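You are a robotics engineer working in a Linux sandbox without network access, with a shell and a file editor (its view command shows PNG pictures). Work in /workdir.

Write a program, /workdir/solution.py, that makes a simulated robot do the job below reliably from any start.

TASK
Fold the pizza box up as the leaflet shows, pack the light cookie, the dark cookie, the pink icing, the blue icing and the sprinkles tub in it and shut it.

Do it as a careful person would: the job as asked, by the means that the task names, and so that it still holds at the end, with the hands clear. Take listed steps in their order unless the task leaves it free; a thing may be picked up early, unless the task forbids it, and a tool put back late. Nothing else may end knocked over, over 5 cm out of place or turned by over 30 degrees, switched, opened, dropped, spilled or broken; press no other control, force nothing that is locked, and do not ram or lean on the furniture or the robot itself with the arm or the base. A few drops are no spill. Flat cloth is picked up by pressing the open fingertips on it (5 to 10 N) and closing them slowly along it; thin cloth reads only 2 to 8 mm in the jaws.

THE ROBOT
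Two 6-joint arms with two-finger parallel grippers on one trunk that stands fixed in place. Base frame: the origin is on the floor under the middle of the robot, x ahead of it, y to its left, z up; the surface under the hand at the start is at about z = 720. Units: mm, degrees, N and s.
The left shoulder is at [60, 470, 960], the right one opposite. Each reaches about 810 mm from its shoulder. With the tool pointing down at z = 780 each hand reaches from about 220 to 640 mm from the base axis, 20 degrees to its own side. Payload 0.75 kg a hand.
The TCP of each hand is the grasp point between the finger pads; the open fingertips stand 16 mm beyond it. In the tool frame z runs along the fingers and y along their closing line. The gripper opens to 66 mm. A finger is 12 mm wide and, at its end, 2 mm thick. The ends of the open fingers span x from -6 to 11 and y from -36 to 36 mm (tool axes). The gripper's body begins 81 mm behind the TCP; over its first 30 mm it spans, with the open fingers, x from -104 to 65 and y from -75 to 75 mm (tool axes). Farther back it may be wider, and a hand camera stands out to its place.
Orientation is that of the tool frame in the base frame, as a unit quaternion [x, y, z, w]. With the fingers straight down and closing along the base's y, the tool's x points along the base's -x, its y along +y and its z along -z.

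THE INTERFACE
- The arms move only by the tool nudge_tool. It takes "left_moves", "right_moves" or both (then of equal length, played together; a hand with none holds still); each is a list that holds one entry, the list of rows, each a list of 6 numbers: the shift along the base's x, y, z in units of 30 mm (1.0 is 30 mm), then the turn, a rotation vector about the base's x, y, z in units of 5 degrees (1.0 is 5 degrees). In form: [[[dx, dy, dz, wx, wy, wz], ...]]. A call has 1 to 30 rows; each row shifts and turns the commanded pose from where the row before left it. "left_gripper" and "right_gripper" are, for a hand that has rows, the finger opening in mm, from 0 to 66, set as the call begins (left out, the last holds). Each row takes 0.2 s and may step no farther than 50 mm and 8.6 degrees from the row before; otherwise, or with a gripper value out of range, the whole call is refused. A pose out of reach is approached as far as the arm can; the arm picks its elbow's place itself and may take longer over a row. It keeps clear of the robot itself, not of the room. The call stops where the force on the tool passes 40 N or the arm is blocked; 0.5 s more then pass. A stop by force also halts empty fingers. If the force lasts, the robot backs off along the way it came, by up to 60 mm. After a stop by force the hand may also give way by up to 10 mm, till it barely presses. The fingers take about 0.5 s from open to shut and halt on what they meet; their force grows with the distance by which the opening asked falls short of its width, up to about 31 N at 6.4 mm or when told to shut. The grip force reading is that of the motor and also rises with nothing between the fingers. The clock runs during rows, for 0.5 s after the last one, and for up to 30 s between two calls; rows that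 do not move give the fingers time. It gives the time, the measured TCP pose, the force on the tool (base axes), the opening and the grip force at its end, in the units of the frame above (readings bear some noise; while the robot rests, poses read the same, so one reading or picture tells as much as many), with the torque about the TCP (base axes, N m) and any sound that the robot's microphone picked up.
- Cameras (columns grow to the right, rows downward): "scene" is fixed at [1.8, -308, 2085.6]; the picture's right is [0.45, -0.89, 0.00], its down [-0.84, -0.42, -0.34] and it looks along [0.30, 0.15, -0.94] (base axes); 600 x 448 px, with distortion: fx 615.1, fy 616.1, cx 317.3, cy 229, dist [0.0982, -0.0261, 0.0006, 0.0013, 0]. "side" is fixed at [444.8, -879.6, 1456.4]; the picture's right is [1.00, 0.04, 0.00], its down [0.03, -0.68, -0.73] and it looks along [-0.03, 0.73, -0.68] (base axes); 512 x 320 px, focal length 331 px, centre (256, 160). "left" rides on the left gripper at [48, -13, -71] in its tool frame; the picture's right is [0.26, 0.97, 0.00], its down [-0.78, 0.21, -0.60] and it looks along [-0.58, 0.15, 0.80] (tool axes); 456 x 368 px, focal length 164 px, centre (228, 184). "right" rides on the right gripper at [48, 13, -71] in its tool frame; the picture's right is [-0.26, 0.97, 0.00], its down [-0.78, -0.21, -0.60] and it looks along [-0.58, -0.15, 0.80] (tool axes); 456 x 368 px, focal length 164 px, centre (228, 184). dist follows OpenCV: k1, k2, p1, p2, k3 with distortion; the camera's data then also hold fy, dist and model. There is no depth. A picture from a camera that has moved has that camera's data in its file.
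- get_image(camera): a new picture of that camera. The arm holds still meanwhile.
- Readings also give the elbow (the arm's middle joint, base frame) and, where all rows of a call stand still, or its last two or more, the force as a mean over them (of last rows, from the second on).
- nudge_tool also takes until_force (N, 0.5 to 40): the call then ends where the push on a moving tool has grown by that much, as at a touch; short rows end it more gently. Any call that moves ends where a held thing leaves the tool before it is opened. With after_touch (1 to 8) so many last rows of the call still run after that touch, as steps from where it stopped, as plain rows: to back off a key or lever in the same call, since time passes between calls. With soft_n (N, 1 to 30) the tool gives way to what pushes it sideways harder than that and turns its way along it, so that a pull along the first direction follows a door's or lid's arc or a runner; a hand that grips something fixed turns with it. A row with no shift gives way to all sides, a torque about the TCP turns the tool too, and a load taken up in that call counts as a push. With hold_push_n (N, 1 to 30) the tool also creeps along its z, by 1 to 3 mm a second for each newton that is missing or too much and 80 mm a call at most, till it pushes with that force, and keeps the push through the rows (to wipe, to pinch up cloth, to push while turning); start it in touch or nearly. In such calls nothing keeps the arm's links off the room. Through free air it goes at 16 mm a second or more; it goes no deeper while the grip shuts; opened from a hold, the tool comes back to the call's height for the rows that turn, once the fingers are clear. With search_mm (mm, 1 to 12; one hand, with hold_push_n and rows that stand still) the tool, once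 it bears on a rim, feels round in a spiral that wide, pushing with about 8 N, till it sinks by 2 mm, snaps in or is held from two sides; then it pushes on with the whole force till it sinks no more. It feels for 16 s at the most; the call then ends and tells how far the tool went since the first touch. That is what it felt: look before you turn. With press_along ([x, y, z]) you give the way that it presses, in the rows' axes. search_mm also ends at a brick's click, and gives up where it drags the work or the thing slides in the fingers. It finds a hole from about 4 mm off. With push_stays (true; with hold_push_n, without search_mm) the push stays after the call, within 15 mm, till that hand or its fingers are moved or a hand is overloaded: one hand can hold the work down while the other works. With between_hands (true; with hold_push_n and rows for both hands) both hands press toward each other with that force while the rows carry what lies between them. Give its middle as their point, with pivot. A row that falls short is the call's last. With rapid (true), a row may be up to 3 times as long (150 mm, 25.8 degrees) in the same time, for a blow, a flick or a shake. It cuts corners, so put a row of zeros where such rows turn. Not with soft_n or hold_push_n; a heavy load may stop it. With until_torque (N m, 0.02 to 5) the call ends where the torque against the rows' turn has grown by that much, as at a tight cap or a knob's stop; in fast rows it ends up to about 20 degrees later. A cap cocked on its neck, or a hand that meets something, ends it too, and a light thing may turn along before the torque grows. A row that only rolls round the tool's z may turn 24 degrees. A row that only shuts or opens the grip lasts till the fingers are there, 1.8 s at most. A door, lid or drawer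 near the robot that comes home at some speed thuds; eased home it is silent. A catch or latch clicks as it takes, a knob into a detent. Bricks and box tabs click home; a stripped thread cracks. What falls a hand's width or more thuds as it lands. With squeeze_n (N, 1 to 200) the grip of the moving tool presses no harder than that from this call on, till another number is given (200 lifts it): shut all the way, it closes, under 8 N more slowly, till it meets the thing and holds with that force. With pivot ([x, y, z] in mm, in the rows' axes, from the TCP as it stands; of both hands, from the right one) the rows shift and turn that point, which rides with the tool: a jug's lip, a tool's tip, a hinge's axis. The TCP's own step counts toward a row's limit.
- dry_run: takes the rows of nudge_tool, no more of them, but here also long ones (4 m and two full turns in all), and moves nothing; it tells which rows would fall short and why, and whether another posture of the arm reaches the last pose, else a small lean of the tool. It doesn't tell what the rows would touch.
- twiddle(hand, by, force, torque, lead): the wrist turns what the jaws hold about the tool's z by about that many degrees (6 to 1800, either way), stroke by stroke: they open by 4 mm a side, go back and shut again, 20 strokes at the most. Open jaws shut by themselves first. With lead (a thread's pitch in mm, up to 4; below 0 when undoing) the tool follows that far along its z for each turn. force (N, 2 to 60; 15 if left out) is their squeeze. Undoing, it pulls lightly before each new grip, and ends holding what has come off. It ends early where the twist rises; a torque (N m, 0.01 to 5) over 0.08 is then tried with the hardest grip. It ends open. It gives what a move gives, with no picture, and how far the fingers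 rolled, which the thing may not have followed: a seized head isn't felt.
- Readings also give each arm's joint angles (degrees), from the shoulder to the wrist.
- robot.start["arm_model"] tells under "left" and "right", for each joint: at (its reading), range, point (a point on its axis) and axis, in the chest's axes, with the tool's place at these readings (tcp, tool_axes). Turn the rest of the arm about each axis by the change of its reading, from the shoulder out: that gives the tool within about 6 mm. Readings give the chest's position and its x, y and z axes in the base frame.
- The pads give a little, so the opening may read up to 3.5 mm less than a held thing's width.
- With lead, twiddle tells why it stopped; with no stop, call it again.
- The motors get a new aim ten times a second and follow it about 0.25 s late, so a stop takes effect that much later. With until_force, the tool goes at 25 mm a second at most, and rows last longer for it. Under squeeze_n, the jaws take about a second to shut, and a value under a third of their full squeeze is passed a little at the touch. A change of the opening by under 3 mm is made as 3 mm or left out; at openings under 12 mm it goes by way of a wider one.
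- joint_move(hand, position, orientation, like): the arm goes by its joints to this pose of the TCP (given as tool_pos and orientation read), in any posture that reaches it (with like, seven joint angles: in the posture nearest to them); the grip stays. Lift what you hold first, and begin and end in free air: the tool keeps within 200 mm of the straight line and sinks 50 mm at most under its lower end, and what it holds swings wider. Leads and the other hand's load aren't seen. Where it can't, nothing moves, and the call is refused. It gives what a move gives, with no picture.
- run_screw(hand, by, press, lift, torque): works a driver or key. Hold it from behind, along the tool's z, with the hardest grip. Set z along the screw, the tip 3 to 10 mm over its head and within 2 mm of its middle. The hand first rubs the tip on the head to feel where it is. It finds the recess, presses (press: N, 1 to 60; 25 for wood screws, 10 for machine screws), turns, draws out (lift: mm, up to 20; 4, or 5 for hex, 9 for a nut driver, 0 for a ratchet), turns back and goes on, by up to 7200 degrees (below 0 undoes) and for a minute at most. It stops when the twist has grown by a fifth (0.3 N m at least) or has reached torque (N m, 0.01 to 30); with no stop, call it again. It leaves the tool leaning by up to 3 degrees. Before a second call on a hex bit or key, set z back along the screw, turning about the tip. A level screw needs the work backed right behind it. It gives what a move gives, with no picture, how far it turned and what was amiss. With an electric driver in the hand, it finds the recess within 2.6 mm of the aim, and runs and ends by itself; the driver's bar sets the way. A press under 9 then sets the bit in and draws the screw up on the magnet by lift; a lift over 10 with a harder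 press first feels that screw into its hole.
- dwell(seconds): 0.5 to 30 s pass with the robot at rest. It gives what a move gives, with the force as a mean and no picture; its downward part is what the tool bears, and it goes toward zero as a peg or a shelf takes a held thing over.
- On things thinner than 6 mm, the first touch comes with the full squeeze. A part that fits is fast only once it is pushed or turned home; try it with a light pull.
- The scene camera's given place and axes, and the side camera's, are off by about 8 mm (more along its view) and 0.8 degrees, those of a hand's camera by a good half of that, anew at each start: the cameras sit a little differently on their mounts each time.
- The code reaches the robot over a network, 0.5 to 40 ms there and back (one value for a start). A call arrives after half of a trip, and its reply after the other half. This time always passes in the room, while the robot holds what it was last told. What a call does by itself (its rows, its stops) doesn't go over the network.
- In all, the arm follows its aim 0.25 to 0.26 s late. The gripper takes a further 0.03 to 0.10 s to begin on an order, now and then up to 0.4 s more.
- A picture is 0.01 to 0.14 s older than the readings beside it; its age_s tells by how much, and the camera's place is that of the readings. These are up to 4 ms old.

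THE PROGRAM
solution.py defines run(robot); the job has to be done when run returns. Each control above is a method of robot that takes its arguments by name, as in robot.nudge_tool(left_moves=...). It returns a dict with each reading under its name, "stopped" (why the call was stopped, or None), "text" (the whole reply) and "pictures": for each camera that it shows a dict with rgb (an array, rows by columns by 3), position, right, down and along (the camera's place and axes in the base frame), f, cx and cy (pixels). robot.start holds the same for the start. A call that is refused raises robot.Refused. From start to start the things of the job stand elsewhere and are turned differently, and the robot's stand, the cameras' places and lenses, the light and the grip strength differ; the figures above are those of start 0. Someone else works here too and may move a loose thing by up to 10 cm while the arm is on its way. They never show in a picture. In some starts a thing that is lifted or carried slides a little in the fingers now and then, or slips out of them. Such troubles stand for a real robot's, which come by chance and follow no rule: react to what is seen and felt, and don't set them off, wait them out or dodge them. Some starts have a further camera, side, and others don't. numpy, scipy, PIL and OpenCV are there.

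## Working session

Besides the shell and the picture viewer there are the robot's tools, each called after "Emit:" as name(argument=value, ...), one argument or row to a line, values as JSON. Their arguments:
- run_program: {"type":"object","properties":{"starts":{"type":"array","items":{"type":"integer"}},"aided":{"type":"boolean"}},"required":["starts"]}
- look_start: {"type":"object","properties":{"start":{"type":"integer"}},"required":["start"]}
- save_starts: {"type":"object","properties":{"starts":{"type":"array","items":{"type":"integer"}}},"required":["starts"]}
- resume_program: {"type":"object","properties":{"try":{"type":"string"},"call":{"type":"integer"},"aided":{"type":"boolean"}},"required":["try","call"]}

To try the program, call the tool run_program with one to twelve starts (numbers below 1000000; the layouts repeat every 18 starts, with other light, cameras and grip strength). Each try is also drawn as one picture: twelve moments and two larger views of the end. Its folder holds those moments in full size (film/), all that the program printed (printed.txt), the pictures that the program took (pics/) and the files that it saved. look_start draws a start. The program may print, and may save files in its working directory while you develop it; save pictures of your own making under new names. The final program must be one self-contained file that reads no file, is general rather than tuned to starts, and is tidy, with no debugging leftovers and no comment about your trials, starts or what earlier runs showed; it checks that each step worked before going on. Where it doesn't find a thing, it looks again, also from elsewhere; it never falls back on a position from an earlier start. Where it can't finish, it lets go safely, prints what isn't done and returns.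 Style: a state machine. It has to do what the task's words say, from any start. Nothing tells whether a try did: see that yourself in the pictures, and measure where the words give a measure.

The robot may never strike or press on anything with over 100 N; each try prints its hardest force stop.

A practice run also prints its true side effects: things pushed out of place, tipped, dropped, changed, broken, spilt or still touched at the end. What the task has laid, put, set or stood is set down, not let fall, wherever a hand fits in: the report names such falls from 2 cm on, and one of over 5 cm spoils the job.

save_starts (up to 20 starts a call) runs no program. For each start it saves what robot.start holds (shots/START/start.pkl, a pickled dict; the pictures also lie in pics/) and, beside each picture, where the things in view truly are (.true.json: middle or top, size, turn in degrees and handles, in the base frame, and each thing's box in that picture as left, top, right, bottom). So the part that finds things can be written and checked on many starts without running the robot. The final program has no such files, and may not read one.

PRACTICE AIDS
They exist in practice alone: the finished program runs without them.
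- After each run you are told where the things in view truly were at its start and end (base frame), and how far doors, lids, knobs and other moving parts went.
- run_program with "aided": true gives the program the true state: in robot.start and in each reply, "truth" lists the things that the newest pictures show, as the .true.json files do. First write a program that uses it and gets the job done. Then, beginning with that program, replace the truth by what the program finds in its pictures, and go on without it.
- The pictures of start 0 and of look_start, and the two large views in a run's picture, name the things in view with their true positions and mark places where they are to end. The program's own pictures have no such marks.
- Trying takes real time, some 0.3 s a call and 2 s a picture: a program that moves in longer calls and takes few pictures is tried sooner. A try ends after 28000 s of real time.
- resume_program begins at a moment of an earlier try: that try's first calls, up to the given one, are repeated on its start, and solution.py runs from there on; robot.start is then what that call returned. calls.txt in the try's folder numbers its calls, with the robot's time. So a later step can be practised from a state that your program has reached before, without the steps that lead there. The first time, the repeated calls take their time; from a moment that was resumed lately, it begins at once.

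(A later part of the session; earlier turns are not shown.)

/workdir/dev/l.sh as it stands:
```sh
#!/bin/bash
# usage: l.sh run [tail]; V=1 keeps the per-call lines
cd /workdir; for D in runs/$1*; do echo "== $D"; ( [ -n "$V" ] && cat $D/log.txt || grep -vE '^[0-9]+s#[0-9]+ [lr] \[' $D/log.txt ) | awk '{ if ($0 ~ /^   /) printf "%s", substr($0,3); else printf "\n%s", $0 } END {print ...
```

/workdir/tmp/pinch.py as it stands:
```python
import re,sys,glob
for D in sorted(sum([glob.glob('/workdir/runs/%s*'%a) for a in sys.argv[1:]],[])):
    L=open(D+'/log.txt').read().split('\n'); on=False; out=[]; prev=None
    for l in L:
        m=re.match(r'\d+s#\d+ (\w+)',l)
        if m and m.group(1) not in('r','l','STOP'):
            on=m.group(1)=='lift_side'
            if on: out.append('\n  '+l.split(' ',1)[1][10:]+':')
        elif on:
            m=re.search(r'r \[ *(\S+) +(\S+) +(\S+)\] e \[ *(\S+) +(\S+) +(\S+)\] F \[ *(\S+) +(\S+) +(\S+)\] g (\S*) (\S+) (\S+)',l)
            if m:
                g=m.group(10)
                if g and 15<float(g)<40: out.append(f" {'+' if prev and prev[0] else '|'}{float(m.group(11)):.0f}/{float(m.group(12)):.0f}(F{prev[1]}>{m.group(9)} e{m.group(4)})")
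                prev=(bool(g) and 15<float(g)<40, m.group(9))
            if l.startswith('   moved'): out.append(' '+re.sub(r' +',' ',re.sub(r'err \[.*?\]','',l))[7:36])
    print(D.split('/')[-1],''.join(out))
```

Emit:
run_program(
  starts=[13,11,2,0,5,16,7,9],
  aided=true,
)

```text
start 13: the program ran to its end; ended at 1387 s after 934 calls; force stops 0; side effects: none; picture: runs/066_start13/film.png
truly, at the start (base frame, mm): pizza box middle [358.0, -161.0, 721.0], turned -180.0 degrees; light cookie middle [331.0, 256.0, 732.0], turned -92.0 degrees; pizza box inside top [358.0, -163.0, 723.0], turned -180.0 degrees; dark cookie middle [341.0, 179.0, 732.0], turned -72.0 degrees; pink icing middle [418.0, 253.0, 735.0], turned -92.0 degrees; blue icing middle [426.0, 176.0, 735.0], turned -92.0 degrees; sprinkles tub middle [500.0, 212.0, 735.0], turned -92.0 degrees; pizza box right front ear middle [242.0, -39.0, 721.0], turned to -0.0 degrees (shut 90.0, open 0.0); pizza box front wall middle [358.0, -40.0, 721.0], turned to -0.0 degrees (shut 90.0, open 0.0); pizza box wall top middle [358.0, -13.0, 721.0], turned to -0.0 degrees (shut 90.0, open 0.0); pizza box inner wall middle [358.0, 14.0, 721.0], turned to 0.0 degrees (shut 90.0, open 0.0); pizza box right side middle [243.0, -162.0, 721.0], turned to 0.0 degrees (shut 90.0, open 0.0); teal party tray middle [412.0, 215.0, 725.0], turned -92.0 degrees; pizza box left front ear middle [473.0, -38.0, 721.0], turned to -0.0 degrees (shut 90.0, open 0.0); pizza box left side middle [474.0, -161.0, 721.0], turned to 0.0 degrees (shut 90.0, open 0.0); pizza box right back ear middle [243.0, -282.0, 721.0], turned to 0.0 degrees (shut 90.0, open 0.0)
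truly, at the end (base frame, mm): pizza box middle [371.0, -146.0, 721.0], turned -178.0 degrees; light cookie middle [343.0, -192.0, 731.0], turned 177.0 degrees; pizza box inside top [371.0, -148.0, 723.0], turned -178.0 degrees; dark cookie middle [334.0, -114.0, 731.0], turned 33.0 degrees; pink icing middle [417.0, -195.0, 734.0], turned 178.0 degrees; blue icing middle [400.0, -147.0, 734.0], turned -166.0 degrees; sprinkles tub middle [419.0, -100.0, 734.0], turned -156.0 degrees; teal party tray middle [417.0, 213.0, 725.0], turned -92.0 degrees; pizza box wall top middle [368.0, -53.0, 770.0], turned to 85.7 degrees (shut 90.0, open 0.0)
truly, parts that move: pizza box right front ear turns from 90 (shut) to 0 (open) degrees: -0 at the start, -17.6 to 132.9 on the way, 89.6 at the end; pizza box front wall turns from 90 (shut) to 0 (open) degrees: -0 at the start, -3.6 to 90.7 on the way, 89.4 at the end; pizza box wall top turns from 90 (shut) to 0 (open) degrees: -0 at the start, -0 to 97.9 on the way, 85.7 at the end; pizza box inner wall turns from 90 (shut) to 0 (open) degrees: 0 at the start, 0 to 105.5 on the way, 93.4 at the end; pizza box right side turns from 90 (shut) to 0 (open) degrees: 0 at the start, 0 to 142.4 on the way, 89.4 at the end; pizza box left front ear turns from 90 (shut) to 0 (open) degrees: -0 at the start, -19.6 to 149 on the way, 89.6 at the end; pizza box left side turns from 90 (shut) to 0 (open) degrees: 0 at the start, 0 to 144.7 on the way, 89.4 at the end; pizza box right back ear turns from 90 (shut) to 0 (open) degrees: 0 at the start, -17.6 to 147.6 on the way, 89.6 at the end

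start 11: the program ran to its end; ended at 1350 s after 908 calls; force stops 0; side effects: none; picture: runs/066_start11/film.png
truly, at the start (base frame, mm): pizza box middle [306.0, -295.0, 721.0], turned 175.0 degrees; light cookie middle [283.0, 93.0, 732.0], turned -90.0 degrees; pizza box inside top [306.0, -297.0, 723.0], turned 175.0 degrees; dark cookie middle [295.0, 17.0, 732.0], turned -70.0 degrees; pink icing middle [370.0, 93.0, 735.0], turned -90.0 degrees; blue icing middle [380.0, 17.0, 735.0], turned -90.0 degrees; sprinkles tub middle [453.0, 55.0, 735.0], turned -90.0 degrees; teal party tray middle [365.0, 55.0, 725.0], turned -90.0 degrees; pizza box left side middle [422.0, -306.0, 721.0], turned to 0.0 degrees (shut 90.0, open 0.0); pizza box left back ear middle [411.0, -425.0, 721.0], turned to 0.0 degrees (shut 90.0, open 0.0); pizza box back wall middle [296.0, -416.0, 721.0], turned to -0.0 degrees (shut 90.0, open 0.0); pizza box left front ear middle [432.0, -184.0, 721.0], turned to -0.0 degrees (shut 90.0, open 0.0); pizza box inner wall middle [322.0, -121.0, 721.0], turned to 0.0 degrees (shut 90.0, open 0.0); pizza box front wall middle [317.0, -175.0, 721.0], turned to -0.0 degrees (shut 90.0, open 0.0); pizza box wall top middle [320.0, -148.0, 721.0], turned to -0.0 degrees (shut 90.0, open 0.0); pizza box right side middle [191.0, -285.0, 721.0], turned to 0.0 degrees (shut 90.0, open 0.0)
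truly, at the end (base frame, mm): pizza box middle [375.0, -145.0, 721.0], turned -177.0 degrees; light cookie middle [341.0, -182.0, 731.0], turned -93.0 degrees; pizza box inside top [375.0, -147.0, 723.0], turned -177.0 degrees; dark cookie middle [338.0, -111.0, 731.0], turned -42.0 degrees; pink icing middle [423.0, -192.0, 734.0], turned -179.0 degrees; blue icing middle [405.0, -144.0, 734.0], turned -41.0 degrees; sprinkles tub middle [417.0, -100.0, 734.0], turned -58.0 degrees; lighting board middle [535.0, 565.0, 767.0], turned -180.0 degrees; teal party tray middle [368.0, 60.0, 725.0], turned -90.0 degrees; pizza box wall top middle [369.0, -52.0, 770.0], turned to 84.1 degrees (shut 90.0, open 0.0)
truly, parts that move: pizza box left side turns from 90 (shut) to 0 (open) degrees: 0 at the start, 0 to 144.8 on the way, 89.4 at the end; pizza box left back ear turns from 90 (shut) to 0 (open) degrees: 0 at the start, -20.1 to 149.7 on the way, 89.6 at the end; pizza box back wall turns from 90 (shut) to 0 (open) degrees: -0 at the start, -2.1 to 90.5 on the way, 89.6 at the end; pizza box left front ear turns from 90 (shut) to 0 (open) degrees: -0 at the start, -19.7 to 150 on the way, 89.6 at the end; pizza box inner wall turns from 90 (shut) to 0 (open) degrees: 0 at the start, 0 to 107.1 on the way, 95.1 at the end; pizza box front wall turns from 90 (shut) to 0 (open) degrees: -0 at the start, -4.7 to 90.6 on the way, 89.4 at the end; pizza box wall top turns from 90 (shut) to 0 (open) degrees: -0 at the start, -0 to 97.8 on the way, 84.1 at the end; pizza box right side turns from 90 (shut) to 0 (open) degrees: 0 at the start, 0 to 145 on the way, 89.6 at the end

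start 2: the program ran to its end; ended at 1473 s after 1006 calls; force stops 0; side effects: none; picture: runs/066_start2/film.png
truly, at the start (base frame, mm): pizza box middle [408.0, -250.0, 721.0], turned 148.0 degrees; light cookie middle [328.0, 92.0, 732.0], turned -86.0 degrees; pizza box inside top [407.0, -251.0, 723.0], turned 148.0 degrees; dark cookie middle [345.0, 17.0, 732.0], turned -66.0 degrees; pink icing middle [415.0, 98.0, 735.0], turned -86.0 degrees; blue icing middle [430.0, 23.0, 735.0], turned -86.0 degrees; sprinkles tub middle [500.0, 65.0, 735.0], turned -86.0 degrees; teal party tray middle [412.0, 59.0, 725.0], turned -86.0 degrees; pizza box right side middle [310.0, -189.0, 721.0], turned to 0.0 degrees (shut 90.0, open 0.0); pizza box front wall middle [472.0, -147.0, 721.0], turned to -0.0 degrees (shut 90.0, open 0.0); pizza box right front ear middle [374.0, -85.0, 721.0], turned to -0.0 degrees (shut 90.0, open 0.0); pizza box wall top middle [486.0, -124.0, 721.0], turned to -0.0 degrees (shut 90.0, open 0.0); pizza box back wall middle [344.0, -352.0, 721.0], turned to -0.0 degrees (shut 90.0, open 0.0); pizza box right back ear middle [247.0, -291.0, 721.0], turned to 0.0 degrees (shut 90.0, open 0.0); pizza box inner wall middle [500.0, -101.0, 721.0], turned to 0.0 degrees (shut 90.0, open 0.0); pizza box left side middle [506.0, -311.0, 721.0], turned to 0.0 degrees (shut 90.0, open 0.0)
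truly, at the end (base frame, mm): pizza box middle [375.0, -154.0, 721.0], turned -177.0 degrees; light cookie middle [342.0, -196.0, 731.0], turned -40.0 degrees; pizza box inside top [375.0, -156.0, 723.0], turned -177.0 degrees; dark cookie middle [339.0, -119.0, 731.0], turned -6.0 degrees; pink icing middle [423.0, -208.0, 734.0], turned -56.0 degrees; blue icing middle [408.0, -161.0, 734.0], turned -161.0 degrees; sprinkles tub middle [426.0, -113.0, 734.0], turned 154.0 degrees; teal party tray middle [417.0, 65.0, 725.0], turned -87.0 degrees; lighting board middle [585.0, 565.0, 767.0], turned -180.0 degrees
truly, parts that move: pizza box right side turns from 90 (shut) to 0 (open) degrees: 0 at the start, 0 to 145.3 on the way, 89.9 at the end; pizza box front wall turns from 90 (shut) to 0 (open) degrees: -0 at the start, -4.9 to 90.6 on the way, 89.5 at the end; pizza box right front ear turns from 90 (shut) to 0 (open) degrees: -0 at the start, -21.2 to 151.3 on the way, 89.6 at the end; pizza box wall top turns from 90 (shut) to 0 (open) degrees: -0 at the start, -0 to 97.7 on the way, 80.5 at the end; pizza box back wall turns from 90 (shut) to 0 (open) degrees: -0 at the start, -2.5 to 90.5 on the way, 89.5 at the end; pizza box right back ear turns from 90 (shut) to 0 (open) degrees: 0 at the start, -21.6 to 152.5 on the way, 90.2 at the end; pizza box inner wall turns from 90 (shut) to 0 (open) degrees: 0 at the start, 0 to 105.8 on the way, 98.6 at the end; pizza box left side turns from 90 (shut) to 0 (open) degrees: 0 at the start, 0 to 144.9 on the way, 89.4 at the end

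start 0: the program ran to its end; ended at 1429 s after 957 calls; force stops 0; side effects: none; picture: runs/066_start0/film.png
truly, at the start (base frame, mm): pizza box middle [364.0, -161.0, 721.0], turned 161.0 degrees; light cookie middle [333.0, 193.0, 732.0], turned -90.0 degrees; pizza box inside top [363.0, -163.0, 723.0], turned 161.0 degrees; dark cookie middle [345.0, 117.0, 732.0], turned -70.0 degrees; pink icing middle [420.0, 193.0, 735.0], turned -90.0 degrees; blue icing middle [430.0, 117.0, 735.0], turned -90.0 degrees; sprinkles tub middle [503.0, 155.0, 735.0], turned -90.0 degrees; teal party tray middle [415.0, 155.0, 725.0], turned -90.0 degrees; pizza box right side middle [255.0, -124.0, 721.0], turned to 0.0 degrees (shut 90.0, open 0.0); pizza box front wall middle [403.0, -47.0, 721.0], turned to -0.0 degrees (shut 90.0, open 0.0); pizza box right front ear middle [294.0, -8.0, 721.0], turned to -0.0 degrees (shut 90.0, open 0.0); pizza box wall top middle [412.0, -21.0, 721.0], turned to -0.0 degrees (shut 90.0, open 0.0); pizza box inner wall middle [420.0, 4.0, 721.0], turned to 0.0 degrees (shut 90.0, open 0.0); pizza box back wall middle [325.0, -276.0, 721.0], turned to -0.0 degrees (shut 90.0, open 0.0); pizza box left side middle [474.0, -199.0, 721.0], turned to 0.0 degrees (shut 90.0, open 0.0); pizza box right back ear middle [216.0, -238.0, 721.0], turned to 0.0 degrees (shut 90.0, open 0.0)
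truly, at the end (base frame, mm): pizza box middle [373.0, -148.0, 721.0], turned -178.0 degrees; light cookie middle [344.0, -193.0, 731.0], turned 179.0 degrees; pizza box inside top [373.0, -150.0, 723.0], turned -178.0 degrees; dark cookie middle [338.0, -112.0, 731.0], turned 17.0 degrees; pink icing middle [417.0, -196.0, 734.0], turned -166.0 degrees; blue icing middle [401.0, -152.0, 734.0], turned -61.0 degrees; sprinkles tub middle [419.0, -104.0, 734.0], turned -123.0 degrees; teal party tray middle [421.0, 151.0, 725.0], turned -90.0 degrees; pizza box wall top middle [370.0, -54.0, 770.0], turned to 85.9 degrees (shut 90.0, open 0.0)
truly, parts that move: pizza box right side turns from 90 (shut) to 0 (open) degrees: 0 at the start, 0 to 141.9 on the way, 89.5 at the end; pizza box front wall turns from 90 (shut) to 0 (open) degrees: -0 at the start, -3.8 to 90.7 on the way, 89.4 at the end; pizza box right front ear turns from 90 (shut) to 0 (open) degrees: -0 at the start, -16.4 to 152.9 on the way, 89.6 at the end; pizza box wall top turns from 90 (shut) to 0 (open) degrees: -0 at the start, -0 to 97.2 on the way, 85.9 at the end; pizza box inner wall turns from 90 (shut) to 0 (open) degrees: 0 at the start, 0 to 107.8 on the way, 93.3 at the end; pizza box back wall turns from 90 (shut) to 0 (open) degrees: -0 at the start, -5.2 to 90.5 on the way, 89.6 at the end; pizza box left side turns from 90 (shut) to 0 (open) degrees: 0 at the start, 0 to 145.1 on the way, 89.4 at the end; pizza box right back ear turns from 90 (shut) to 0 (open) degrees: 0 at the start, -16.3 to 150 on the way, 89.6 at the end

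start 5: the program ran to its end; ended at 1674 s after 1118 calls; force stops 0; side effects: none; picture: runs/066_start5/film.png
truly, at the start (base frame, mm): pizza box middle [317.0, -239.0, 721.0], turned -147.0 degrees; light cookie middle [415.0, 145.0, 732.0], turned -109.0 degrees; pizza box inside top [318.0, -241.0, 723.0], turned -147.0 degrees; dark cookie middle [402.0, 70.0, 732.0], turned -89.0 degrees; pink icing middle [497.0, 118.0, 735.0], turned -109.0 degrees; blue icing middle [483.0, 43.0, 735.0], turned -109.0 degrees; sprinkles tub middle [564.0, 55.0, 735.0], turned -109.0 degrees; pizza box left side middle [414.0, -177.0, 721.0], turned to 0.0 degrees (shut 90.0, open 0.0); pizza box left front ear middle [348.0, -74.0, 721.0], turned to -0.0 degrees (shut 90.0, open 0.0); pizza box front wall middle [252.0, -138.0, 721.0], turned to -0.0 degrees (shut 90.0, open 0.0); pizza box left back ear middle [479.0, -279.0, 721.0], turned to 0.0 degrees (shut 90.0, open 0.0); pizza box wall top middle [237.0, -114.0, 721.0], turned to -0.0 degrees (shut 90.0, open 0.0); pizza box back wall middle [382.0, -341.0, 721.0], turned to -0.0 degrees (shut 90.0, open 0.0); pizza box inner wall middle [223.0, -92.0, 721.0], turned to 0.0 degrees (shut 90.0, open 0.0); pizza box right side middle [219.0, -302.0, 721.0], turned to 0.0 degrees (shut 90.0, open 0.0); pizza box right front ear middle [154.0, -198.0, 721.0], turned to -0.0 degrees (shut 90.0, open 0.0)
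truly, at the end (base frame, mm): pizza box middle [374.0, -152.0, 721.0], turned -177.0 degrees; light cookie middle [341.0, -196.0, 731.0], turned -81.0 degrees; pizza box inside top [374.0, -154.0, 723.0], turned -177.0 degrees; dark cookie middle [346.0, -130.0, 731.0], turned -176.0 degrees; pink icing middle [424.0, -207.0, 734.0], turned 93.0 degrees; blue icing middle [400.0, -151.0, 734.0], turned 179.0 degrees; sprinkles tub middle [422.0, -105.0, 734.0], turned 147.0 degrees; lighting board middle [535.0, 615.0, 767.0], turned -180.0 degrees; teal party tray middle [483.0, 85.0, 725.0], turned -108.0 degrees
truly, parts that move: pizza box left side turns from 90 (shut) to 0 (open) degrees: 0 at the start, -0.1 to 145.1 on the way, 89.6 at the end; pizza box left front ear turns from 90 (shut) to 0 (open) degrees: -0 at the start, -20.5 to 149.8 on the way, 89.6 at the end; pizza box front wall turns from 90 (shut) to 0 (open) degrees: -0 at the start, -5.5 to 90.7 on the way, 89.4 at the end; pizza box left back ear turns from 90 (shut) to 0 (open) degrees: 0 at the start, -20.9 to 150.9 on the way, 89.5 at the end; pizza box wall top turns from 90 (shut) to 0 (open) degrees: -0 at the start, -0 to 98.3 on the way, 89.1 at the end; pizza box back wall turns from 90 (shut) to 0 (open) degrees: -0 at the start, -2 to 90.5 on the way, 89.1 at the end; pizza box inner wall turns from 90 (shut) to 0 (open) degrees: 0 at the start, 0 to 107.9 on the way, 90 at the end; pizza box right side turns from 90 (shut) to 0 (open) degrees: 0 at the start, 0 to 145.3 on the way, 89.4 at the end

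start 16: the program ran to its end; ended at 1437 s after 956 calls; force stops 0; side effects: none; picture: runs/066_start16/film.png
truly, at the start (base frame, mm): pizza box middle [307.0, -263.0, 721.0], turned 158.0 degrees; light cookie middle [281.0, 150.0, 732.0], turned -94.0 degrees; pizza box inside top [307.0, -264.0, 723.0], turned 158.0 degrees; dark cookie middle [288.0, 73.0, 732.0], turned -74.0 degrees; pink icing middle [368.0, 144.0, 735.0], turned -94.0 degrees; blue icing middle [372.0, 67.0, 735.0], turned -94.0 degrees; sprinkles tub middle [448.0, 100.0, 735.0], turned -94.0 degrees; teal party tray middle [360.0, 106.0, 725.0], turned -94.0 degrees; pizza box front wall middle [352.0, -150.0, 721.0], turned to -0.0 degrees (shut 90.0, open 0.0); pizza box wall top middle [362.0, -125.0, 721.0], turned to -0.0 degrees (shut 90.0, open 0.0); pizza box left front ear middle [460.0, -191.0, 721.0], turned to -0.0 degrees (shut 90.0, open 0.0); pizza box inner wall middle [372.0, -100.0, 721.0], turned to -0.0 degrees (shut 90.0, open 0.0); pizza box left side middle [415.0, -305.0, 721.0], turned to 0.0 degrees (shut 90.0, open 0.0); pizza box right front ear middle [245.0, -106.0, 721.0], turned to -0.0 degrees (shut 90.0, open 0.0); pizza box right side middle [200.0, -220.0, 721.0], turned to 0.0 degrees (shut 90.0, open 0.0); pizza box back wall middle [263.0, -375.0, 721.0], turned to -0.0 degrees (shut 90.0, open 0.0)
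truly, at the end (base frame, mm): pizza box middle [373.0, -151.0, 721.0], turned -176.0 degrees; light cookie middle [337.0, -187.0, 731.0], turned -85.0 degrees; pizza box inside top [373.0, -152.0, 723.0], turned -176.0 degrees; dark cookie middle [342.0, -127.0, 731.0], turned -160.0 degrees; pink icing middle [417.0, -201.0, 734.0], turned -60.0 degrees; blue icing middle [405.0, -153.0, 734.0], turned -47.0 degrees; sprinkles tub middle [412.0, -108.0, 734.0], turned -62.0 degrees; teal party tray middle [361.0, 109.0, 725.0], turned -94.0 degrees; lighting board middle [535.0, 615.0, 767.0], turned -180.0 degrees
truly, parts that move: pizza box front wall turns from 90 (shut) to 0 (open) degrees: -0 at the start, -4.7 to 90.6 on the way, 89.4 at the end; pizza box wall top turns from 90 (shut) to 0 (open) degrees: -0 at the start, -0 to 98.1 on the way, 85.5 at the end; pizza box left front ear turns from 90 (shut) to 0 (open) degrees: -0 at the start, -19.9 to 149.7 on the way, 89.6 at the end; pizza box inner wall turns from 90 (shut) to 0 (open) degrees: -0 at the start, -0 to 108.5 on the way, 93.6 at the end; pizza box left side turns from 90 (shut) to 0 (open) degrees: 0 at the start, 0 to 144.8 on the way, 89.4 at the end; pizza box right front ear turns from 90 (shut) to 0 (open) degrees: -0 at the start, -20.4 to 152.7 on the way, 89.6 at the end; pizza box right side turns from 90 (shut) to 0 (open) degrees: 0 at the start, 0 to 145.1 on the way, 89.4 at the end; pizza box back wall turns from 90 (shut) to 0 (open) degrees: -0 at the start, -1.7 to 90.5 on the way, 90 at the end

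start 7: the program ran to its end; ended at 1447 s after 972 calls; force stops 1, the hardest at 40 N; side effects: none; picture: runs/066_start7/film.png
truly, at the start (base frame, mm): pizza box middle [494.0, -320.0, 721.0], turned -154.0 degrees; light cookie middle [333.0, 93.0, 732.0], turned -90.0 degrees; pizza box inside top [495.0, -322.0, 723.0], turned -154.0 degrees; dark cookie middle [345.0, 17.0, 732.0], turned -70.0 degrees; pink icing middle [420.0, 93.0, 735.0], turned -90.0 degrees; blue icing middle [430.0, 17.0, 735.0], turned -90.0 degrees; sprinkles tub middle [503.0, 55.0, 735.0], turned -90.0 degrees; teal party tray middle [415.0, 55.0, 725.0], turned -90.0 degrees; pizza box right front ear middle [337.0, -260.0, 721.0], turned to -0.0 degrees (shut 90.0, open 0.0); pizza box front wall middle [442.0, -212.0, 721.0], turned to -0.0 degrees (shut 90.0, open 0.0); pizza box right side middle [390.0, -371.0, 721.0], turned to 0.0 degrees (shut 90.0, open 0.0); pizza box wall top middle [430.0, -187.0, 721.0], turned to -0.0 degrees (shut 90.0, open 0.0); pizza box inner wall middle [418.0, -163.0, 721.0], turned to 0.0 degrees (shut 90.0, open 0.0); pizza box left front ear middle [545.0, -160.0, 721.0], turned to -0.0 degrees (shut 90.0, open 0.0); pizza box right back ear middle [442.0, -479.0, 721.0], turned to 0.0 degrees (shut 90.0, open 0.0); pizza box left side middle [598.0, -270.0, 721.0], turned to 0.0 degrees (shut 90.0, open 0.0)
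truly, at the end (base frame, mm): pizza box middle [423.0, -393.0, 722.0], turned -173.0 degrees; light cookie middle [333.0, 93.0, 732.0], turned -90.0 degrees; pizza box inside top [424.0, -394.0, 723.0], turned -173.0 degrees; dark cookie middle [345.0, 17.0, 732.0], turned -70.0 degrees; pink icing middle [420.0, 93.0, 735.0], turned -90.0 degrees; blue icing middle [430.0, 17.0, 735.0], turned -90.0 degrees; sprinkles tub middle [503.0, 55.0, 735.0], turned -90.0 degrees; pizza box lid middle [453.0, -627.0, 721.0], turned to 0.0 degrees (shut 90.0, open 0.0); pizza box right lid wing middle [349.0, -644.0, 722.0], turned to 0.5 degrees (shut 90.0, open 0.0); pizza box lid flap middle [467.0, -737.0, 722.0], turned to 0.1 degrees (shut 90.0, open 0.0); pizza box right back ear middle [366.0, -495.0, 750.0], turned to 88.4 degrees (shut 90.0, open 0.0); pizza box left lid wing middle [559.0, -617.0, 722.0], turned to 0.4 degrees (shut 90.0, open 0.0); pizza box back wall middle [439.0, -512.0, 722.0], turned to -0.0 degrees (shut 90.0, open 0.0); pizza box left back ear middle [501.0, -478.0, 747.0], turned to 86.4 degrees (shut 90.0, open 0.0); pizza box right side middle [328.0, -405.0, 745.0], turned to 79.0 degrees (shut 90.0, open 0.0); pizza box left side middle [516.0, -381.0, 746.0], turned to 86.1 degrees (shut 90.0, open 0.0)
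truly, parts that move: pizza box right front ear turns from 90 (shut) to 0 (open) degrees: -0 at the start, -12.4 to 150.1 on the way, 89 at the end; pizza box front wall turns from 90 (shut) to 0 (open) degrees: -0 at the start, -5.1 to 91 on the way, 52.5 at the end; pizza box right side turns from 90 (shut) to 0 (open) degrees: 0 at the start, 0 to 133.6 on the way, 79 at the end; pizza box wall top turns from 90 (shut) to 0 (open) degrees: -0 at the start, -0 to 92.8 on the way, 26.4 at the end; pizza box inner wall turns from 90 (shut) to 0 (open) degrees: 0 at the start, 0 to 124.2 on the way, 71.3 at the end; pizza box left front ear turns from 90 (shut) to 0 (open) degrees: -0 at the start, -21.1 to 145.7 on the way, 86.2 at the end; pizza box right back ear turns from 90 (shut) to 0 (open) degrees: 0 at the start, 0 to 151.5 on the way, 88.4 at the end; pizza box left side turns from 90 (shut) to 0 (open) degrees: 0 at the start, 0 to 145.2 on the way, 86.1 at the end

start 9: the program ran to its end; ended at 1457 s after 979 calls; force stops 0; side effects: none; picture: runs/066_start9/film.png
truly, at the start (base frame, mm): pizza box middle [454.0, -261.0, 721.0], turned 170.0 degrees; light cookie middle [283.0, 143.0, 732.0], turned -90.0 degrees; pizza box inside top [454.0, -263.0, 723.0], turned 170.0 degrees; dark cookie middle [295.0, 67.0, 732.0], turned -70.0 degrees; pink icing middle [370.0, 143.0, 735.0], turned -90.0 degrees; blue icing middle [380.0, 67.0, 735.0], turned -90.0 degrees; sprinkles tub middle [453.0, 105.0, 735.0], turned -90.0 degrees; teal party tray middle [365.0, 105.0, 725.0], turned -90.0 degrees; pizza box right side middle [340.0, -241.0, 721.0], turned to 0.0 degrees (shut 90.0, open 0.0); pizza box right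 front ear middle [362.0, -120.0, 721.0], turned to -0.0 degrees (shut 90.0, open 0.0); pizza box front wall middle [475.0, -142.0, 721.0], turned to -0.0 degrees (shut 90.0, open 0.0); pizza box wall top middle [480.0, -115.0, 721.0], turned to -0.0 degrees (shut 90.0, open 0.0); pizza box inner wall middle [485.0, -89.0, 721.0], turned to 0.0 degrees (shut 90.0, open 0.0); pizza box right back ear middle [319.0, -359.0, 721.0], turned to 0.0 degrees (shut 90.0, open 0.0); pizza box back wall middle [433.0, -380.0, 721.0], turned to -0.0 degrees (shut 90.0, open 0.0); pizza box left side middle [568.0, -282.0, 721.0], turned to 0.0 degrees (shut 90.0, open 0.0)
truly, at the end (base frame, mm): pizza box middle [377.0, -159.0, 721.0], turned -177.0 degrees; light cookie middle [345.0, -198.0, 731.0], turned -75.0 degrees; pizza box inside top [377.0, -160.0, 723.0], turned -177.0 degrees; dark cookie middle [343.0, -126.0, 731.0], turned -160.0 degrees; pink icing middle [428.0, -209.0, 734.0], turned -119.0 degrees; blue icing middle [405.0, -159.0, 734.0], turned 178.0 degrees; sprinkles tub middle [422.0, -113.0, 734.0], turned 165.0 degrees; pizza box lid flap middle [389.0, -375.0, 925.0], turned to 44.8 degrees (shut 90.0, open 0.0); teal party tray middle [368.0, 110.0, 725.0], turned -91.0 degrees; pizza box lid middle [387.0, -340.0, 825.0], turned to 36.2 degrees (shut 90.0, open 0.0); pizza box right lid wing middle [299.0, -329.0, 836.0], turned to 88.7 degrees (shut 90.0, open 0.0); pizza box left lid wing middle [474.0, -320.0, 836.0], turned to 88.3 degrees (shut 90.0, open 0.0); lighting board middle [535.0, 615.0, 767.0], turned -180.0 degrees
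truly, parts that move: pizza box right side turns from 90 (shut) to 0 (open) degrees: 0 at the start, 0 to 144.1 on the way, 89.5 at the end; pizza box right front ear turns from 90 (shut) to 0 (open) degrees: -0 at the start, -17.9 to 152.6 on the way, 89.6 at the end; pizza box front wall turns from 90 (shut) to 0 (open) degrees: -0 at the start, -4.1 to 90.6 on the way, 89.4 at the end; pizza box wall top turns from 90 (shut) to 0 (open) degrees: -0 at the start, -0.3 to 96.3 on the way, 83.5 at the end; pizza box inner wall turns from 90 (shut) to 0 (open) degrees: 0 at the start, -0.8 to 108.4 on the way, 95.6 at the end; pizza box right back ear turns from 90 (shut) to 0 (open) degrees: 0 at the start, -18.3 to 150.7 on the way, 89.3 at the end; pizza box back wall turns from 90 (shut) to 0 (open) degrees: -0 at the start, -1.4 to 90.6 on the way, 28.2 at the end; pizza box left side turns from 90 (shut) to 0 (open) degrees: 0 at the start, 0 to 144.8 on the way, 89 at the end
```

```bash
cd /workdir; dev/l.sh 066_start7 100 | cut -c1-170; dev/l.sh 066_start9 22 | cut -c1-200; python3 tmp/pinch.py 066
```

```text
== runs/066_start7

#81 survey [493.9 -327.5 204.8] [-0.1 -7.3 -1] longer -0.6 m[2 0 0]
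#83 move_box [405 -325 162]
#83 move_blank [405 -325 162] m[5 -1 12]
#93 move_box [405 -325 162]
#93 move_blank [405 -325 162] m[-15 3 7]
#103 lift_side 1 m[-31 -6 -8] sN=79(+9) eNf=2(+2)
#143 move_box [405 -325 162] m[0 2 -1] sN=79(+9)
#153 lift_side -1 m[-8 0 -4] sN=78(+10) sF=38(-3) eFf=-0(-1)
#204 lift_side -1
#214 STOP 1 slip
sides: the right hand has lost its hold m[2 -2 0] sN=78(+10) sF=38(-3) eFf=1(-0)
#225 lift_side -1 m[-10 -2 0] sN=78(+11) sF=76(-2) eFf=-1(+1)
#249 stand_side -1 m[5 -1 0] sN=78(+11) sF=86(-2) eFf=-8(+2) eFb=-8(-2)
#269 stand_side -1 m[0 1 0] sN=78(+10) sF=87(-2) eFf=-9(+2) eFb=-9(-0)
#289 move_box [412 -385 187] m[1 1 0] sN=78(+10)
#299 fold_ear 1 -1 m[-2 -4 -2] sN=79(+1) eNf=89(-1)
#323 fold_ear -1 -1 m[14 -13 8] sF=87(-2) eFf=86(+2)
#347 fold_ear 1 1 m[-5 2 2] sN=79(+0) eNb=90(+0)
#371 fold_ear -1 1 m[6 8 -5] sF=87(-2) eFb=89(+3)
#395 tip_over -1 m[-56 -46 -31] fr=22(+2) eNf=72(+17)
#415 move_box [412 -385 187] m[2 -1 0] eNf=72(+17)
#425 raise_front m[1 -2 -1] fr=49(+3)
#444 roll_front m[6 -8 0] fr=52(+0) ri=54(+3) in=17(-4)
#470 lock_front m[4 23 -2] fr=52(-4) ri=32(+25) in=66(-22) eNf=87(-2) eFf=86(+2)
#509 lock_front m[4 -11 0] fr=52(-3) ri=28(+14) in=66(-13) eNf=89(+6) eFf=86(+2)
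#540 lock_front m[7 -19 0] fr=52(-3) ri=28(+17) in=66(-15) eNf=89(+5) eFf=86(+4)
#572 lock_front m[6 -5 0] fr=52(-2) ri=28(+14) in=66(-13) eNf=89(+4) eFf=86(+3)
#604 lock_front m[4 -7 1] fr=52(-2) ri=27(+14) in=66(-13) eNf=89(+6) eFf=86(+1)
#636 lock_front m[7 -18 0] fr=52(-4) ri=27(+26) in=66(-24) eNf=89(+2) eFf=86(+4)
#668 move_box [412 -385 187] m[0 -3 0] ri=27(+26) in=66(-24) eFf=86(+4)
#678 lock_front m[6 -7 0] fr=52(-2) ri=27(+13) in=66(-13) eNf=89(+3) eFf=86(+3)
#710 lock_front m[8 -6 0] fr=52(-2) ri=27(+14) in=66(-14) eNf=89(+3) eFf=86(+2)
#742 lock_front m[8 -9 0] fr=52(-3) ri=26(+17) in=66(-16) eNf=89(-1) eFf=86(+3)
#774 lock_front m[7 -4 0] fr=52(-2) ri=26(+15) in=66(-14) eNf=89(-1) eFf=86(+1)
#806 lock_front
#832 STOP 4 slip
#835 STOP 5 (right hand): the force on the tool passed its limit at 40 N (the reading
front_wall: the right hand was stopped m[7 -1 0] fr=52(-2) ri=26(+15) in=71(-14) eNf=87(-1) eFf=86(+1)
#846 lock_front
#893 STOP 5 slip
front_wall: the right hand has lost its hold m[8 -6 0] fr=52(-2) ri=25(+13) in=71(-11) eNf=87(-1) eFf=86(+2)
#904 move_box [412 -385 187] m[-1 -3 0] ri=25(+13) in=71(-11)
#914 lock_front m[5 -7 0] fr=52(-2) ri=26(+17) in=71(-15) eNf=89(-1) eFf=86(+2)
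#946 lock_front
Not done: front_wall, back_wall, wings, flap, packing, lid
#972 end front_wall cpu 177
== runs/066_start9
#467 roll_front m[3 -5 0] fr=50(+1) ri=56(-1) in=19(+1) wF=0(+6)
#494 lock_front
#513 heard: click, click m[4 0 0] fr=90(+2) ri=80(+1) in=99(+4) eNf=90(-11) eFf=90(-6) wF=0(+6)
#523 level_ridge m[-2 -3 0] ri=80(+4) wF=0(+6)
#531 tip_over 1 m[0 -3 -1] ri=80(+4) ba=18(-1) wF=0(+6)
#550 move_box [365 -222 167] m[2 -4 0] ri=80(+4) wF=0(+6)
#560 fold_wing -1 m[3 5 0] ba=19(+1) li=-2(-1) fl=-2(-3) wF=88(-3)
#587 move_box [405 -205 190] m[2 1 0]
#597 fold_wing 1 m[-2 0 0] ba=19(+0) li=-2(+0) fl=-21(-1) wN=89(-1)
#624 fold_flap m[-1 1 0] ba=20(+0) li=-1(-1) fl=70(-0) things lie[-2 2] dae[-1 2] pie[1 4] ble[1 3] spe[1 4]
#650 move_box [390 -260 183] m[2 0 0] things lie[-2 2] dae[-1 2] pie[1 4] ble[1 3] spe[1 4]
#661 transfer right light cookie [358.3 -301.3 723] took tilt 26 gap 53.3 off [-2.2 2.6] z 17.1 m[1 0 0] things li[36 36]e[-1 2] dae[-1 2] pie[1 4] ble[0 2] spe[2 4]
#689 transfer right dark cookie [356.5 -225 723] took tilt 14 gap 53.3 off [1.1 4] z 16.4 m[0 -1 -1] things li[36 36]e[-2 1] da[34 -35]e[-2 1] pie[1 4] ble[1 3] spe[1 4]
#717 transfer left pink icing [280 -10 720] took tilt 0 gap 41.4 off [4.2 3.4] z 11.7 m[0 -1 -1] things li[36 36]e[-2 1] da[34 -36]e[-2 2] pie[0 2] ble[0 2] spe[1 3]
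#747 transfer right pink icing [443.6 -309.1 723] took tilt 0 gap 41.0 off [-0.8 -7] z 7.9 m[3 -1 0] eFb=81(+8) things li[37 36]e[-2 1] da[34 -36]e[-1 2] pi[-50 51]e[2 2] ble[0 2] spe[2 3]
#787 transfer right blue icing [426.9 -260.7 723] took tilt 26 gap 41.4 off [-4.5 3.9] z 15.4 m[-1 0 0] eFb=81(+8) things li[37 36]e[-2 1] da[34 -36]e[-1 2] pi[-50 52]e[2 1] bl[-31 -2]e[1 2]
#823 transfer left sprinkles tub [280 -10 720] took tilt 14 gap 41.4 off [3 0.3] z 12.2 m[-1 0 0] eFb=81(+8) things li[37 36]e[-2 1] da[34 -36]e[-1 2] pi[-50 52]e[2 1] bl[-31 -2]e[1 2] spe[0
#853 transfer right sprinkles tub [442.4 -209.9 723] took tilt 0 gap 41.0 off [0.5 0] z 8.1 m[1 6 1] eFb=81(+8) things li[37 36]e[-2 2] da[34 -35]e[-1 1] pi[-49 52]e[1 1] bl[-28 1]e[1 1] sp[
#880 move_box [370 -150 183] m[2 -3 1] eFb=81(+8)
#890 shut_lid m[4 -3 -1] ba=27(+68) li=37(+68) fl=46(+13)
#964 press_lid m[0 -1 0] ba=28(+67) li=36(+68) fl=45(+15)
#979 end done cpu 108
066_start0 
  1: |42/12(F14>10 e3) |38/9(F9>8 e-1) |26/6(F11>7 e-3) [ -7 -21 -12] sN=74(-2) eNf=-
  -1: |42/11(F12>8 e-5) |39/12(F12>11 e-2) |32/9(F11>11 e0) [ -7 -17 7] sN=84(-8) eNf=-5(
066_start11 
  1: |42/12(F16>12 e2) |38/11(F10>6 e1) |33/12(F11>10 e-4) [ 12 -12 2] sN=56(-2) eNf=1(+
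  -1: |42/12(F10>6 e-3) |37/12(F10>8 e0) |33/11(F14>14 e0) [-27 14 -2] sF=44(+0) eFf=-1(
066_start13 
  1: |42/10(F11>8 e2) |39/10(F10>5 e0) |32/8(F11>6 e-1) [-13 -32 -13] sN=58(+24) eNf=
  -1: |42/10(F12>8 e-4) |39/10(F9>8 e-2) |27/7(F11>11 e1) [-12 8 0] sN=84(-5) eNf=-6(+8
066_start16 
  1: |35/4(F13>8 e3) [ 5 -3 -3] sN=0(-0) eNf=0(-2)
  1: |42/10(F8>6 e0) |38/10(F9>7 e1) |34/10(F14>14 e-6) [12 -7 4] sN=41(-3) eNf=-2(-0
  1: |26/2(F12>7 e-2) [ 13 -12 -1] sN=75(-1) eNf=-1
  -1: |42/10(F10>9 e-3) |39/9(F11>9 e0) |34/10(F11>11 e-3) [-28 2 -4] eNf=-8(+11) sF=49(
066_start2 
  1: |42/9(F13>9 e1) |38/10(F13>12 e4) |34/9(F14>12 e-7) [ 20 -20 2] sN=49(-1) eNf=1(-
  -1: |42/10(F10>6 e-4) |39/10(F10>9 e-1) |35/10(F12>11 e-1) [-22 5 -3] eNf=-8(+10) sF=46(
066_start5 
  1: |42/11(F12>10 e1) |38/12(F15>10 e-5) |34/12(F16>14 e-6) [20 -6 0] sN=42(-2) eNf=-1(-1
  1: |25/2(F12>8 e-7) [ 17 -10 -1] sN=74(+0) eNf=1(
  -1: |42/11(F11>8 e-5) |38/11(F8>8 e0) |26/3(F13>7 e-4) [-42 23 -1] sN=86(-5) eNf=-9(
  -1: |37/10(F10>8 e-2) |27/6(F14>9 e-5) [-10 17 -4] sN=86(-4) eNf=-9(
  -1: |31/8(F10>10 e-2) [-1 1 0] eNf=-9(+9) eNb=-9(+9
  -1: |27/5(F9>8 e-2) [-20 -2 1] eNf=-9(+9) eNb=-9(
066_start7 
  1: |53/10(F12>12 e-4) |37/10(F12>10 e-7) [-31 -6 -8] sN=79(+9) eNf=2(+
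  -1: |42/10(F9>7 e-3) |39/10(F10>7 e-2) |34/10(F10>11 e-3) [-8 0 -4] sN=78(+10) sF=38(-3
  -1: |27/5(F9>7 e-1) [ 2 -2 0] sN=78(+10) sF=38(-3
  -1: |26/1(F9>6 e-3) [-10 -2 0] sN=78(+11) sF=76(-
066_start9 
  1: |42/10(F14>10 e3) |38/12(F16>18 e8) |34/12(F16>11 e-1) [13 0 -1] sN=45(-1) eNf=-0(-0
  -1: |42/12(F10>7 e-2) |39/12(F8>9 e1) |35/12(F13>13 e-1) [-34 -5 -3] sF=48(-0) eFf=-1(
```

```bash
cd /workdir && sed -n '/shut_lid/,$p' runs/066_start9/log.txt | cut -c1-150 | sed 's/wN.*wF=[0-9?]*//'; for s in 13 11 2 0 5 16; do echo; sed -n '/shut_lid/,$p' runs/066_start$s/log.txt | grep -E '^[0-9]+s#[0-9]+ [lr] ' | sed -n '13p;17,26p' | sed -E 's/^[0-9]+s#[0-9]+ //; s/ e \[[^]]*\]//; s/ g .* ba=/ ba=/; s/ wN.*d\[/ d[/; s/ +/ /g' | tr '\n' ';' | sed 's/ F \[[^]]*\]//g'; tail -4 runs/066_start$s/log.txt | tr '\n' ' '; done
```

```text
1359s#890 shut_lid
1361s#892 l [  -7 -485  267] e [ 2 -3  2] F [-3  1  1] g 0.0 0.0 19.3 ba=19? li=-2 fl=70  d[ 0 -1  0] t0
1365s#896 l [  1 -90  54] e [1 2 4] F [  7 -13  11] g  0.0 19.3 ba=19? li=-2? fl=70?  d[ 1 -2  0] t0
1366s#898 l [  1 -89  54] e [1 3 4] F [ 4 -9 13] g  0.0 19.7 ba=19? li=-2? fl=70?  d[ 1 -2  0] t0
1366s#900 r [  6 528 230] e [ 1 -1  0] F [-9  6 -1] g 30.0 29.9 0.0 ba=19? li=-2? fl=70?  d[ 1 -2  0] t0
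1370s#904 r [  1 308  37] e [ 1  0 -1] F [-3  3  4] g  29.9 0.1 ba=19? li=-2 fl=70  d[ 1 -2  0] t0
1377s#906 r [ -2  15 111] e [-2  2  7] F [10  7  4] g  29.9 0.1 ba=19? li=55 fl=70  d[ 1 -2  0] t0
1378s#908 r [ -2  12 105] e [-2 -1  1] F [11  7  4] g  29.9 0.2 ba=19? li=59 fl=70  d[ 1 -2  0] t0
1379s#910 r [ -2  12 104] e [-2 -1  0] F [7 5 6] g 0.0 0.0 19.5 ba=19? li=59 fl=70  d[ 1 -2  0] t0
1383s#912 r [-2 38 84] e [-2 -2  0] F [6 4 4] g  0.0 19.2 ba=90 li=62 fl=70  d[ 1 -2  0] t0
1384s#914 r [-1 45 82] e [-1 -1  0] F [-12  -7  -4] g 15.0 15.1 0.3 ba=90 li=62 fl=69  d[ 1 -2  0] t0
1385s#916 r [-1 52 81] e [-1 -1  1] F [-12  -6  -4] g 30.0 30.2 0.0 ba=90 li=61 fl=69  d[ 1 -2  0] t0
1386s#918 r [-1 60 78] e [-1 -1  1] F [-12  -6  -3] g 45.0 45.4 0.1 ba=90 li=61 fl=69  d[ 1 -2  0] t0
1387s#920 r [ 0 65 76] e [ 0 -2  2] F [-12  -6  -3] g 60.0 60.5 0.1 ba=90 li=61 fl=69  d[ 1 -2  0] t0
1388s#922 r [ 0 66 70] e [0 1 1] F [ 0  1 12] g  60.1 0.1 ba=90 li=60 fl=69  d[ 1 -2  0] t0
1389s#924 r [ 0 67 69] e [0 1 1] F [-3 -1 14] g  59.4 0.0 ba=90 li=60 fl=69  d[ 1 -2  0] t0
1390s#926 l [  1 -90  55] e [1 2 2] F [ 0 -1 -6] g  0.0 19.3 ba=90 li=60 fl=69  d[ 1 -2  0] t0
1391s#928 l [   1 -115   65] e [0 0 0] F [-10  14  -7] g  0.0 20.2 ba=90 li=60 fl=69  d[ 1 -2  0] t0
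1393s#930 l [   0 -141   98] e [ 0 -1 -2] F [-8 14 -8] g  0.0 19.8 ba=90 li=60 fl=69  d[ 1 -2  0] t0
1395s#932 r [-1 63 62] e [-1  0  1] F [13  8 13] g  60.1 0.1 ba=90 li=74 fl=69  d[ 1 -2  0] t0
1396s#934 l [  -1 -110   90] e [-1  0 -1] F [  7 -13   2] g  0.0 19.5 ba=90 li=74 fl=69  d[ 1 -2  0] t0
1398s#936 l [ -1 -91  77] e [-1  2  2] F [  7 -14   4] g  0.0 19.3 ba=90 li=77 fl=80  d[ 1 -2  0] t0
1400s#938 l [ -5 -86  73] e [-5 -3  3] F [ 13 -31  12] g  0.0 19.0 ba=86 li=82 fl=74  d[ 3 -3  0] t0
1401s#940 l [ -6 -85  73] e [-6 -2  3] F [  7 -27  16] g  0.0 19.7 ba=86 li=82 fl=74  d[ 4 -5  0] t0
1402s#942 l [ -6 -84  73] e [-6 -1  3] F [ -5 -13  18] g  0.0 19.3 ba=86 li=82 fl=74  d[ 5 -5 -1] t0
1402s#944 l [ -6 -84  73] e [-6 -1  3] F [ -7 -13  19] g  0.0 19.6 ba=86 li=82 fl=74  d[ 5 -5 -1] t0
1404s#946 r [-3 69 59] e [-3  8  0] F [12 14 14] g  61.6 2.7 ba=86 li=82 fl=74  d[ 5 -6 -1] t0
1405s#948 r [-3 68 60] e [-3  7  2] F [14 17 18] g  58.7 0.1 ba=86 li=82 fl=74  d[ 5 -6 -1] t0
1407s#950 l [  19 -127  103] e [13  5 -8] F [-7 13 -6] g  0.0 20.2 ba=90 li=81 fl=67  d[ 4 -6  0] t0
1409s#952 r [-3 63 55] e [-3  2  3] F [13 14 18] g  59.0 0.0 ba=91 li=87 fl=29  d[ 5 -5  0] t0
1419s#955 r [ -2  60 122] e [-2 -1  1] F [ 1  3 -8] g  60.5 0.0 ba=80 li=60 fl=39  d[ 4 -4  0] t0
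   moved [ 4 -3 -1] err [0.2 0.7 0.2] ba=27(+68) li=37(+68) fl=46(+13)
1428s#964 press_lid
   moved [ 0 -1  0] err [0.2 1.1 0.2] ba=28(+67) li=36(+68) fl=45(+15)
1457s#979 end done cpu 108

r [-1 67 75] ba=90 li=59 fl=68 d[-1 2 0] t0;l [ 2 -115 64] ba=90 li=61 fl=68 d[-1 3 0] t0;l [ 0 -140 98] ba=90 li=62 fl=68 d[-1 3 0] t0;r [ 1 65 58] ba=90 li=75 fl=68 d[0 4 0] t0;l [ 0 -108 92] ba=90 li=75 fl=68 d[0 4 0] t0;l [ -5 -94 77] ba=88 li=79 fl=80 d[0 4 0] t0;l [ -4 -84 70] ba=87 li=79 fl=113 d[1 4 0] t0;l [ 1 -83 67] ba=88 li=79 fl=115 d[0 4 0] t0;l [ 2 -83 67] ba=88 li=78 fl=114 d[0 4 0] t0;l [ 2 -84 68] ba=88 li=78 fl=114 d[0 4 0] t0;r [ 1 65 58] ba=89 li=78 fl=115 d[0 4 0] t0;   moved [1 5 0] err [ 0.8 -0.8  0.1] ba=90(+1) li=91(-1) fl=89(+9) 1357s#919 press_lid    moved [-1  0  0] err [ 1.5 -0.9 -0.1] ba=90(+2) li=92(-1) fl=88(+11) 1387s#934 end done cpu 108 
r [-1 67 76] ba=90 li=58 fl=68 d[0 1 0] t0;l [ 2 -116 63] ba=90 li=61 fl=68 d[0 3 0] t0;l [ 0 -141 96] ba=90 li=62 fl=68 d[0 3 0] t0;r [ 2 65 56] ba=90 li=76 fl=68 d[1 4 0] t0;l [ -1 -109 92] ba=90 li=76 fl=68 d[1 4 0] t0;l [ -4 -93 79] ba=87 li=80 fl=79 d[2 4 0] t0;l [ -4 -84 71] ba=87 li=81 fl=108 d[2 1 1] t0;l [ -1 -84 69] ba=87 li=81 fl=110 d[2 1 1] t0;l [ 1 -84 68] ba=88 li=80 fl=111 d[2 1 1] t0;l [ 3 -84 68] ba=88 li=80 fl=111 d[2 1 1] t0;r [ 0 66 57] ba=90 li=78 fl=114 d[2 2 1] t0;   moved [2 3 1] err [ 0.2  1.2 -0. ] ba=90(+0) li=92(-0) fl=88(-14) 1321s#893 press_lid    moved [ 0 -1  0] err [0.2 1.1 0. ] ba=90(+0) li=92(-0) fl=88(-13) 1350s#908 end done cpu 99 
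r [ 0 68 76] ba=90 li=60 fl=68 d[ 0 -3 0] t0;l [ 2 -114 67] ba=90 li=60 fl=68 d[ 0 -3 0] t0;l [ 1 -140 99] ba=90 li=60 fl=68 d[ 0 -3 0] t0;r [ 0 63 61] ba=90 li=74 fl=68 d[ 1 -3 0] t0;l [ 0 -109 89] ba=90 li=74 fl=68 d[ 1 -3 0] t0;l [ -1 -91 75] ba=90 li=74 fl=80 d[ 1 -3 0] t0;l [ -1 -82 69] ba=90 li=77 fl=102 d[ 1 -3 0] t0;l [ -1 -81 71] ba=90 li=77 fl=104 d[ 1 -3 0] t0;l [ 1 -82 70] ba=90 li=77 fl=102 d[ 1 -3 0] t0;l [ 3 -84 69] ba=90 li=77 fl=97 d[ 1 -3 0] t0;r [ 0 63 59] ba=90 li=78 fl=95 d[ 1 -3 0] t0;   moved [ 1 -2  0] err [-0.2  1.2 -0.2] ba=90(-0) li=90(-1) fl=90(-3) 1444s#991 press_lid    moved [ 0 -1  0] err [-0.   1.2 -0.3] ri=80(+4) ba=90(-0) li=92(+0) 1473s#1006 end done cpu 108 
r [-1 68 76] ba=90 li=56 fl=68 d[0 5 0] t0;l [ 3 -115 65] ba=90 li=60 fl=68 d[0 5 0] t0;l [ 0 -141 98] ba=90 li=60 fl=68 d[0 5 0] t0;r [ 1 64 58] ba=90 li=75 fl=68 d[2 7 1] t0;l [ 0 -109 92] ba=90 li=75 fl=68 d[2 7 1] t0;l [ -2 -93 75] ba=86 li=82 fl=93 d[2 7 1] t0;l [ -4 -85 68] ba=86 li=81 fl=115 d[3 5 0] t0;l [ 0 -85 68] ba=86 li=81 fl=115 d[2 5 0] t0;l [ 1 -84 68] ba=86 li=81 fl=116 d[2 5 0] t0;l [ 0 -83 70] ba=86 li=80 fl=116 d[3 5 0] t0;r [ 1 66 58] ba=86 li=80 fl=116 d[4 5 0] t0;   moved [5 6 0] err [-0.4  0.7 -0.1] ba=90(+0) li=92(-0) fl=88(-2) 1399s#942 press_lid    moved [ 0 -1  0] err [ 0.1  0.3 -0.2] ba=90(+0) li=92(-0) 1429s#957 end done cpu 104 
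r [-3 67 77] ba=90 li=60 fl=69 d[ 1 -3 0] t0;l [ 3 -113 64] ba=90 li=60 fl=69 d[ 1 -3 0] t0;l [ 0 -139 100] ba=90 li=60 fl=69 d[ 1 -3 0] t0;r [ 0 63 61] ba=90 li=74 fl=69 d[ 1 -3 0] t0;l [ -1 -110 89] ba=90 li=74 fl=69 d[ 1 -3 0] t0;l [ 0 -91 77] ba=90 li=75 fl=81 d[ 1 -3 0] t0;l [ 0 -83 71] ba=88 li=79 fl=97 d[ 2 -3 0] t0;l [ 0 -82 69] ba=89 li=79 fl=103 d[ 2 -3 0] t0;l [ 1 -81 69] ba=89 li=79 fl=104 d[ 2 -3 0] t0;l [ 1 -83 70] ba=89 li=78 fl=102 d[ 2 -3 0] t0;r [ 0 63 59] ba=90 li=78 fl=100 d[ 2 -3 0] t0;   moved [ 1 -2  0] err [-0.7 -0.8  0. ] ri=89(-4) in=90(+6) ba=90(+2) li=91(-1) fl=90(-22) 1643s#1103 press_lid    moved [1 0 0] err [-0.2 -0.5  0.1] ri=89(-4) in=90(+6) ba=89(+2) li=93(-5) fl=87(-19) 1674s#1118 end done cpu 127 
r [ 0 68 75] ba=90 li=60 fl=69 d[ 1 -2 0] t0;l [ 1 -114 66] ba=90 li=60 fl=69 d[ 1 -2 0] t0;l [ 0 -140 100] ba=90 li=60 fl=69 d[ 1 -2 0] t0;r [ 0 63 60] ba=90 li=74 fl=69 d[ 2 -1 1] t0;l [ -1 -109 90] ba=90 li=74 fl=69 d[ 2 -1 1] t0;l [ -1 -91 76] ba=90 li=76 fl=82 d[ 2 -1 1] t0;l [ -2 -83 71] ba=90 li=78 fl=106 d[ 2 -1 1] t0;l [ -2 -83 70] ba=90 li=78 fl=107 d[ 2 -1 1] t0;l [ 1 -83 70] ba=90 li=77 fl=107 d[ 2 -1 1] t0;l [ 1 -83 71] ba=90 li=77 fl=106 d[ 2 -1 1] t0;r [ 0 63 59] ba=89 li=78 fl=104 d[ 2 -1 1] t0;   moved [ 2 -1  1] err [-0.3  0.8 -0.1] ba=90(+0) li=90(-0) fl=90(+8) 1408s#941 press_lid    moved [ 0 -1  0] err [-0.3  0.3  0. ] ba=90(+2) li=92(-2) fl=88(+10) 1437s#956 end done cpu 113 
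```

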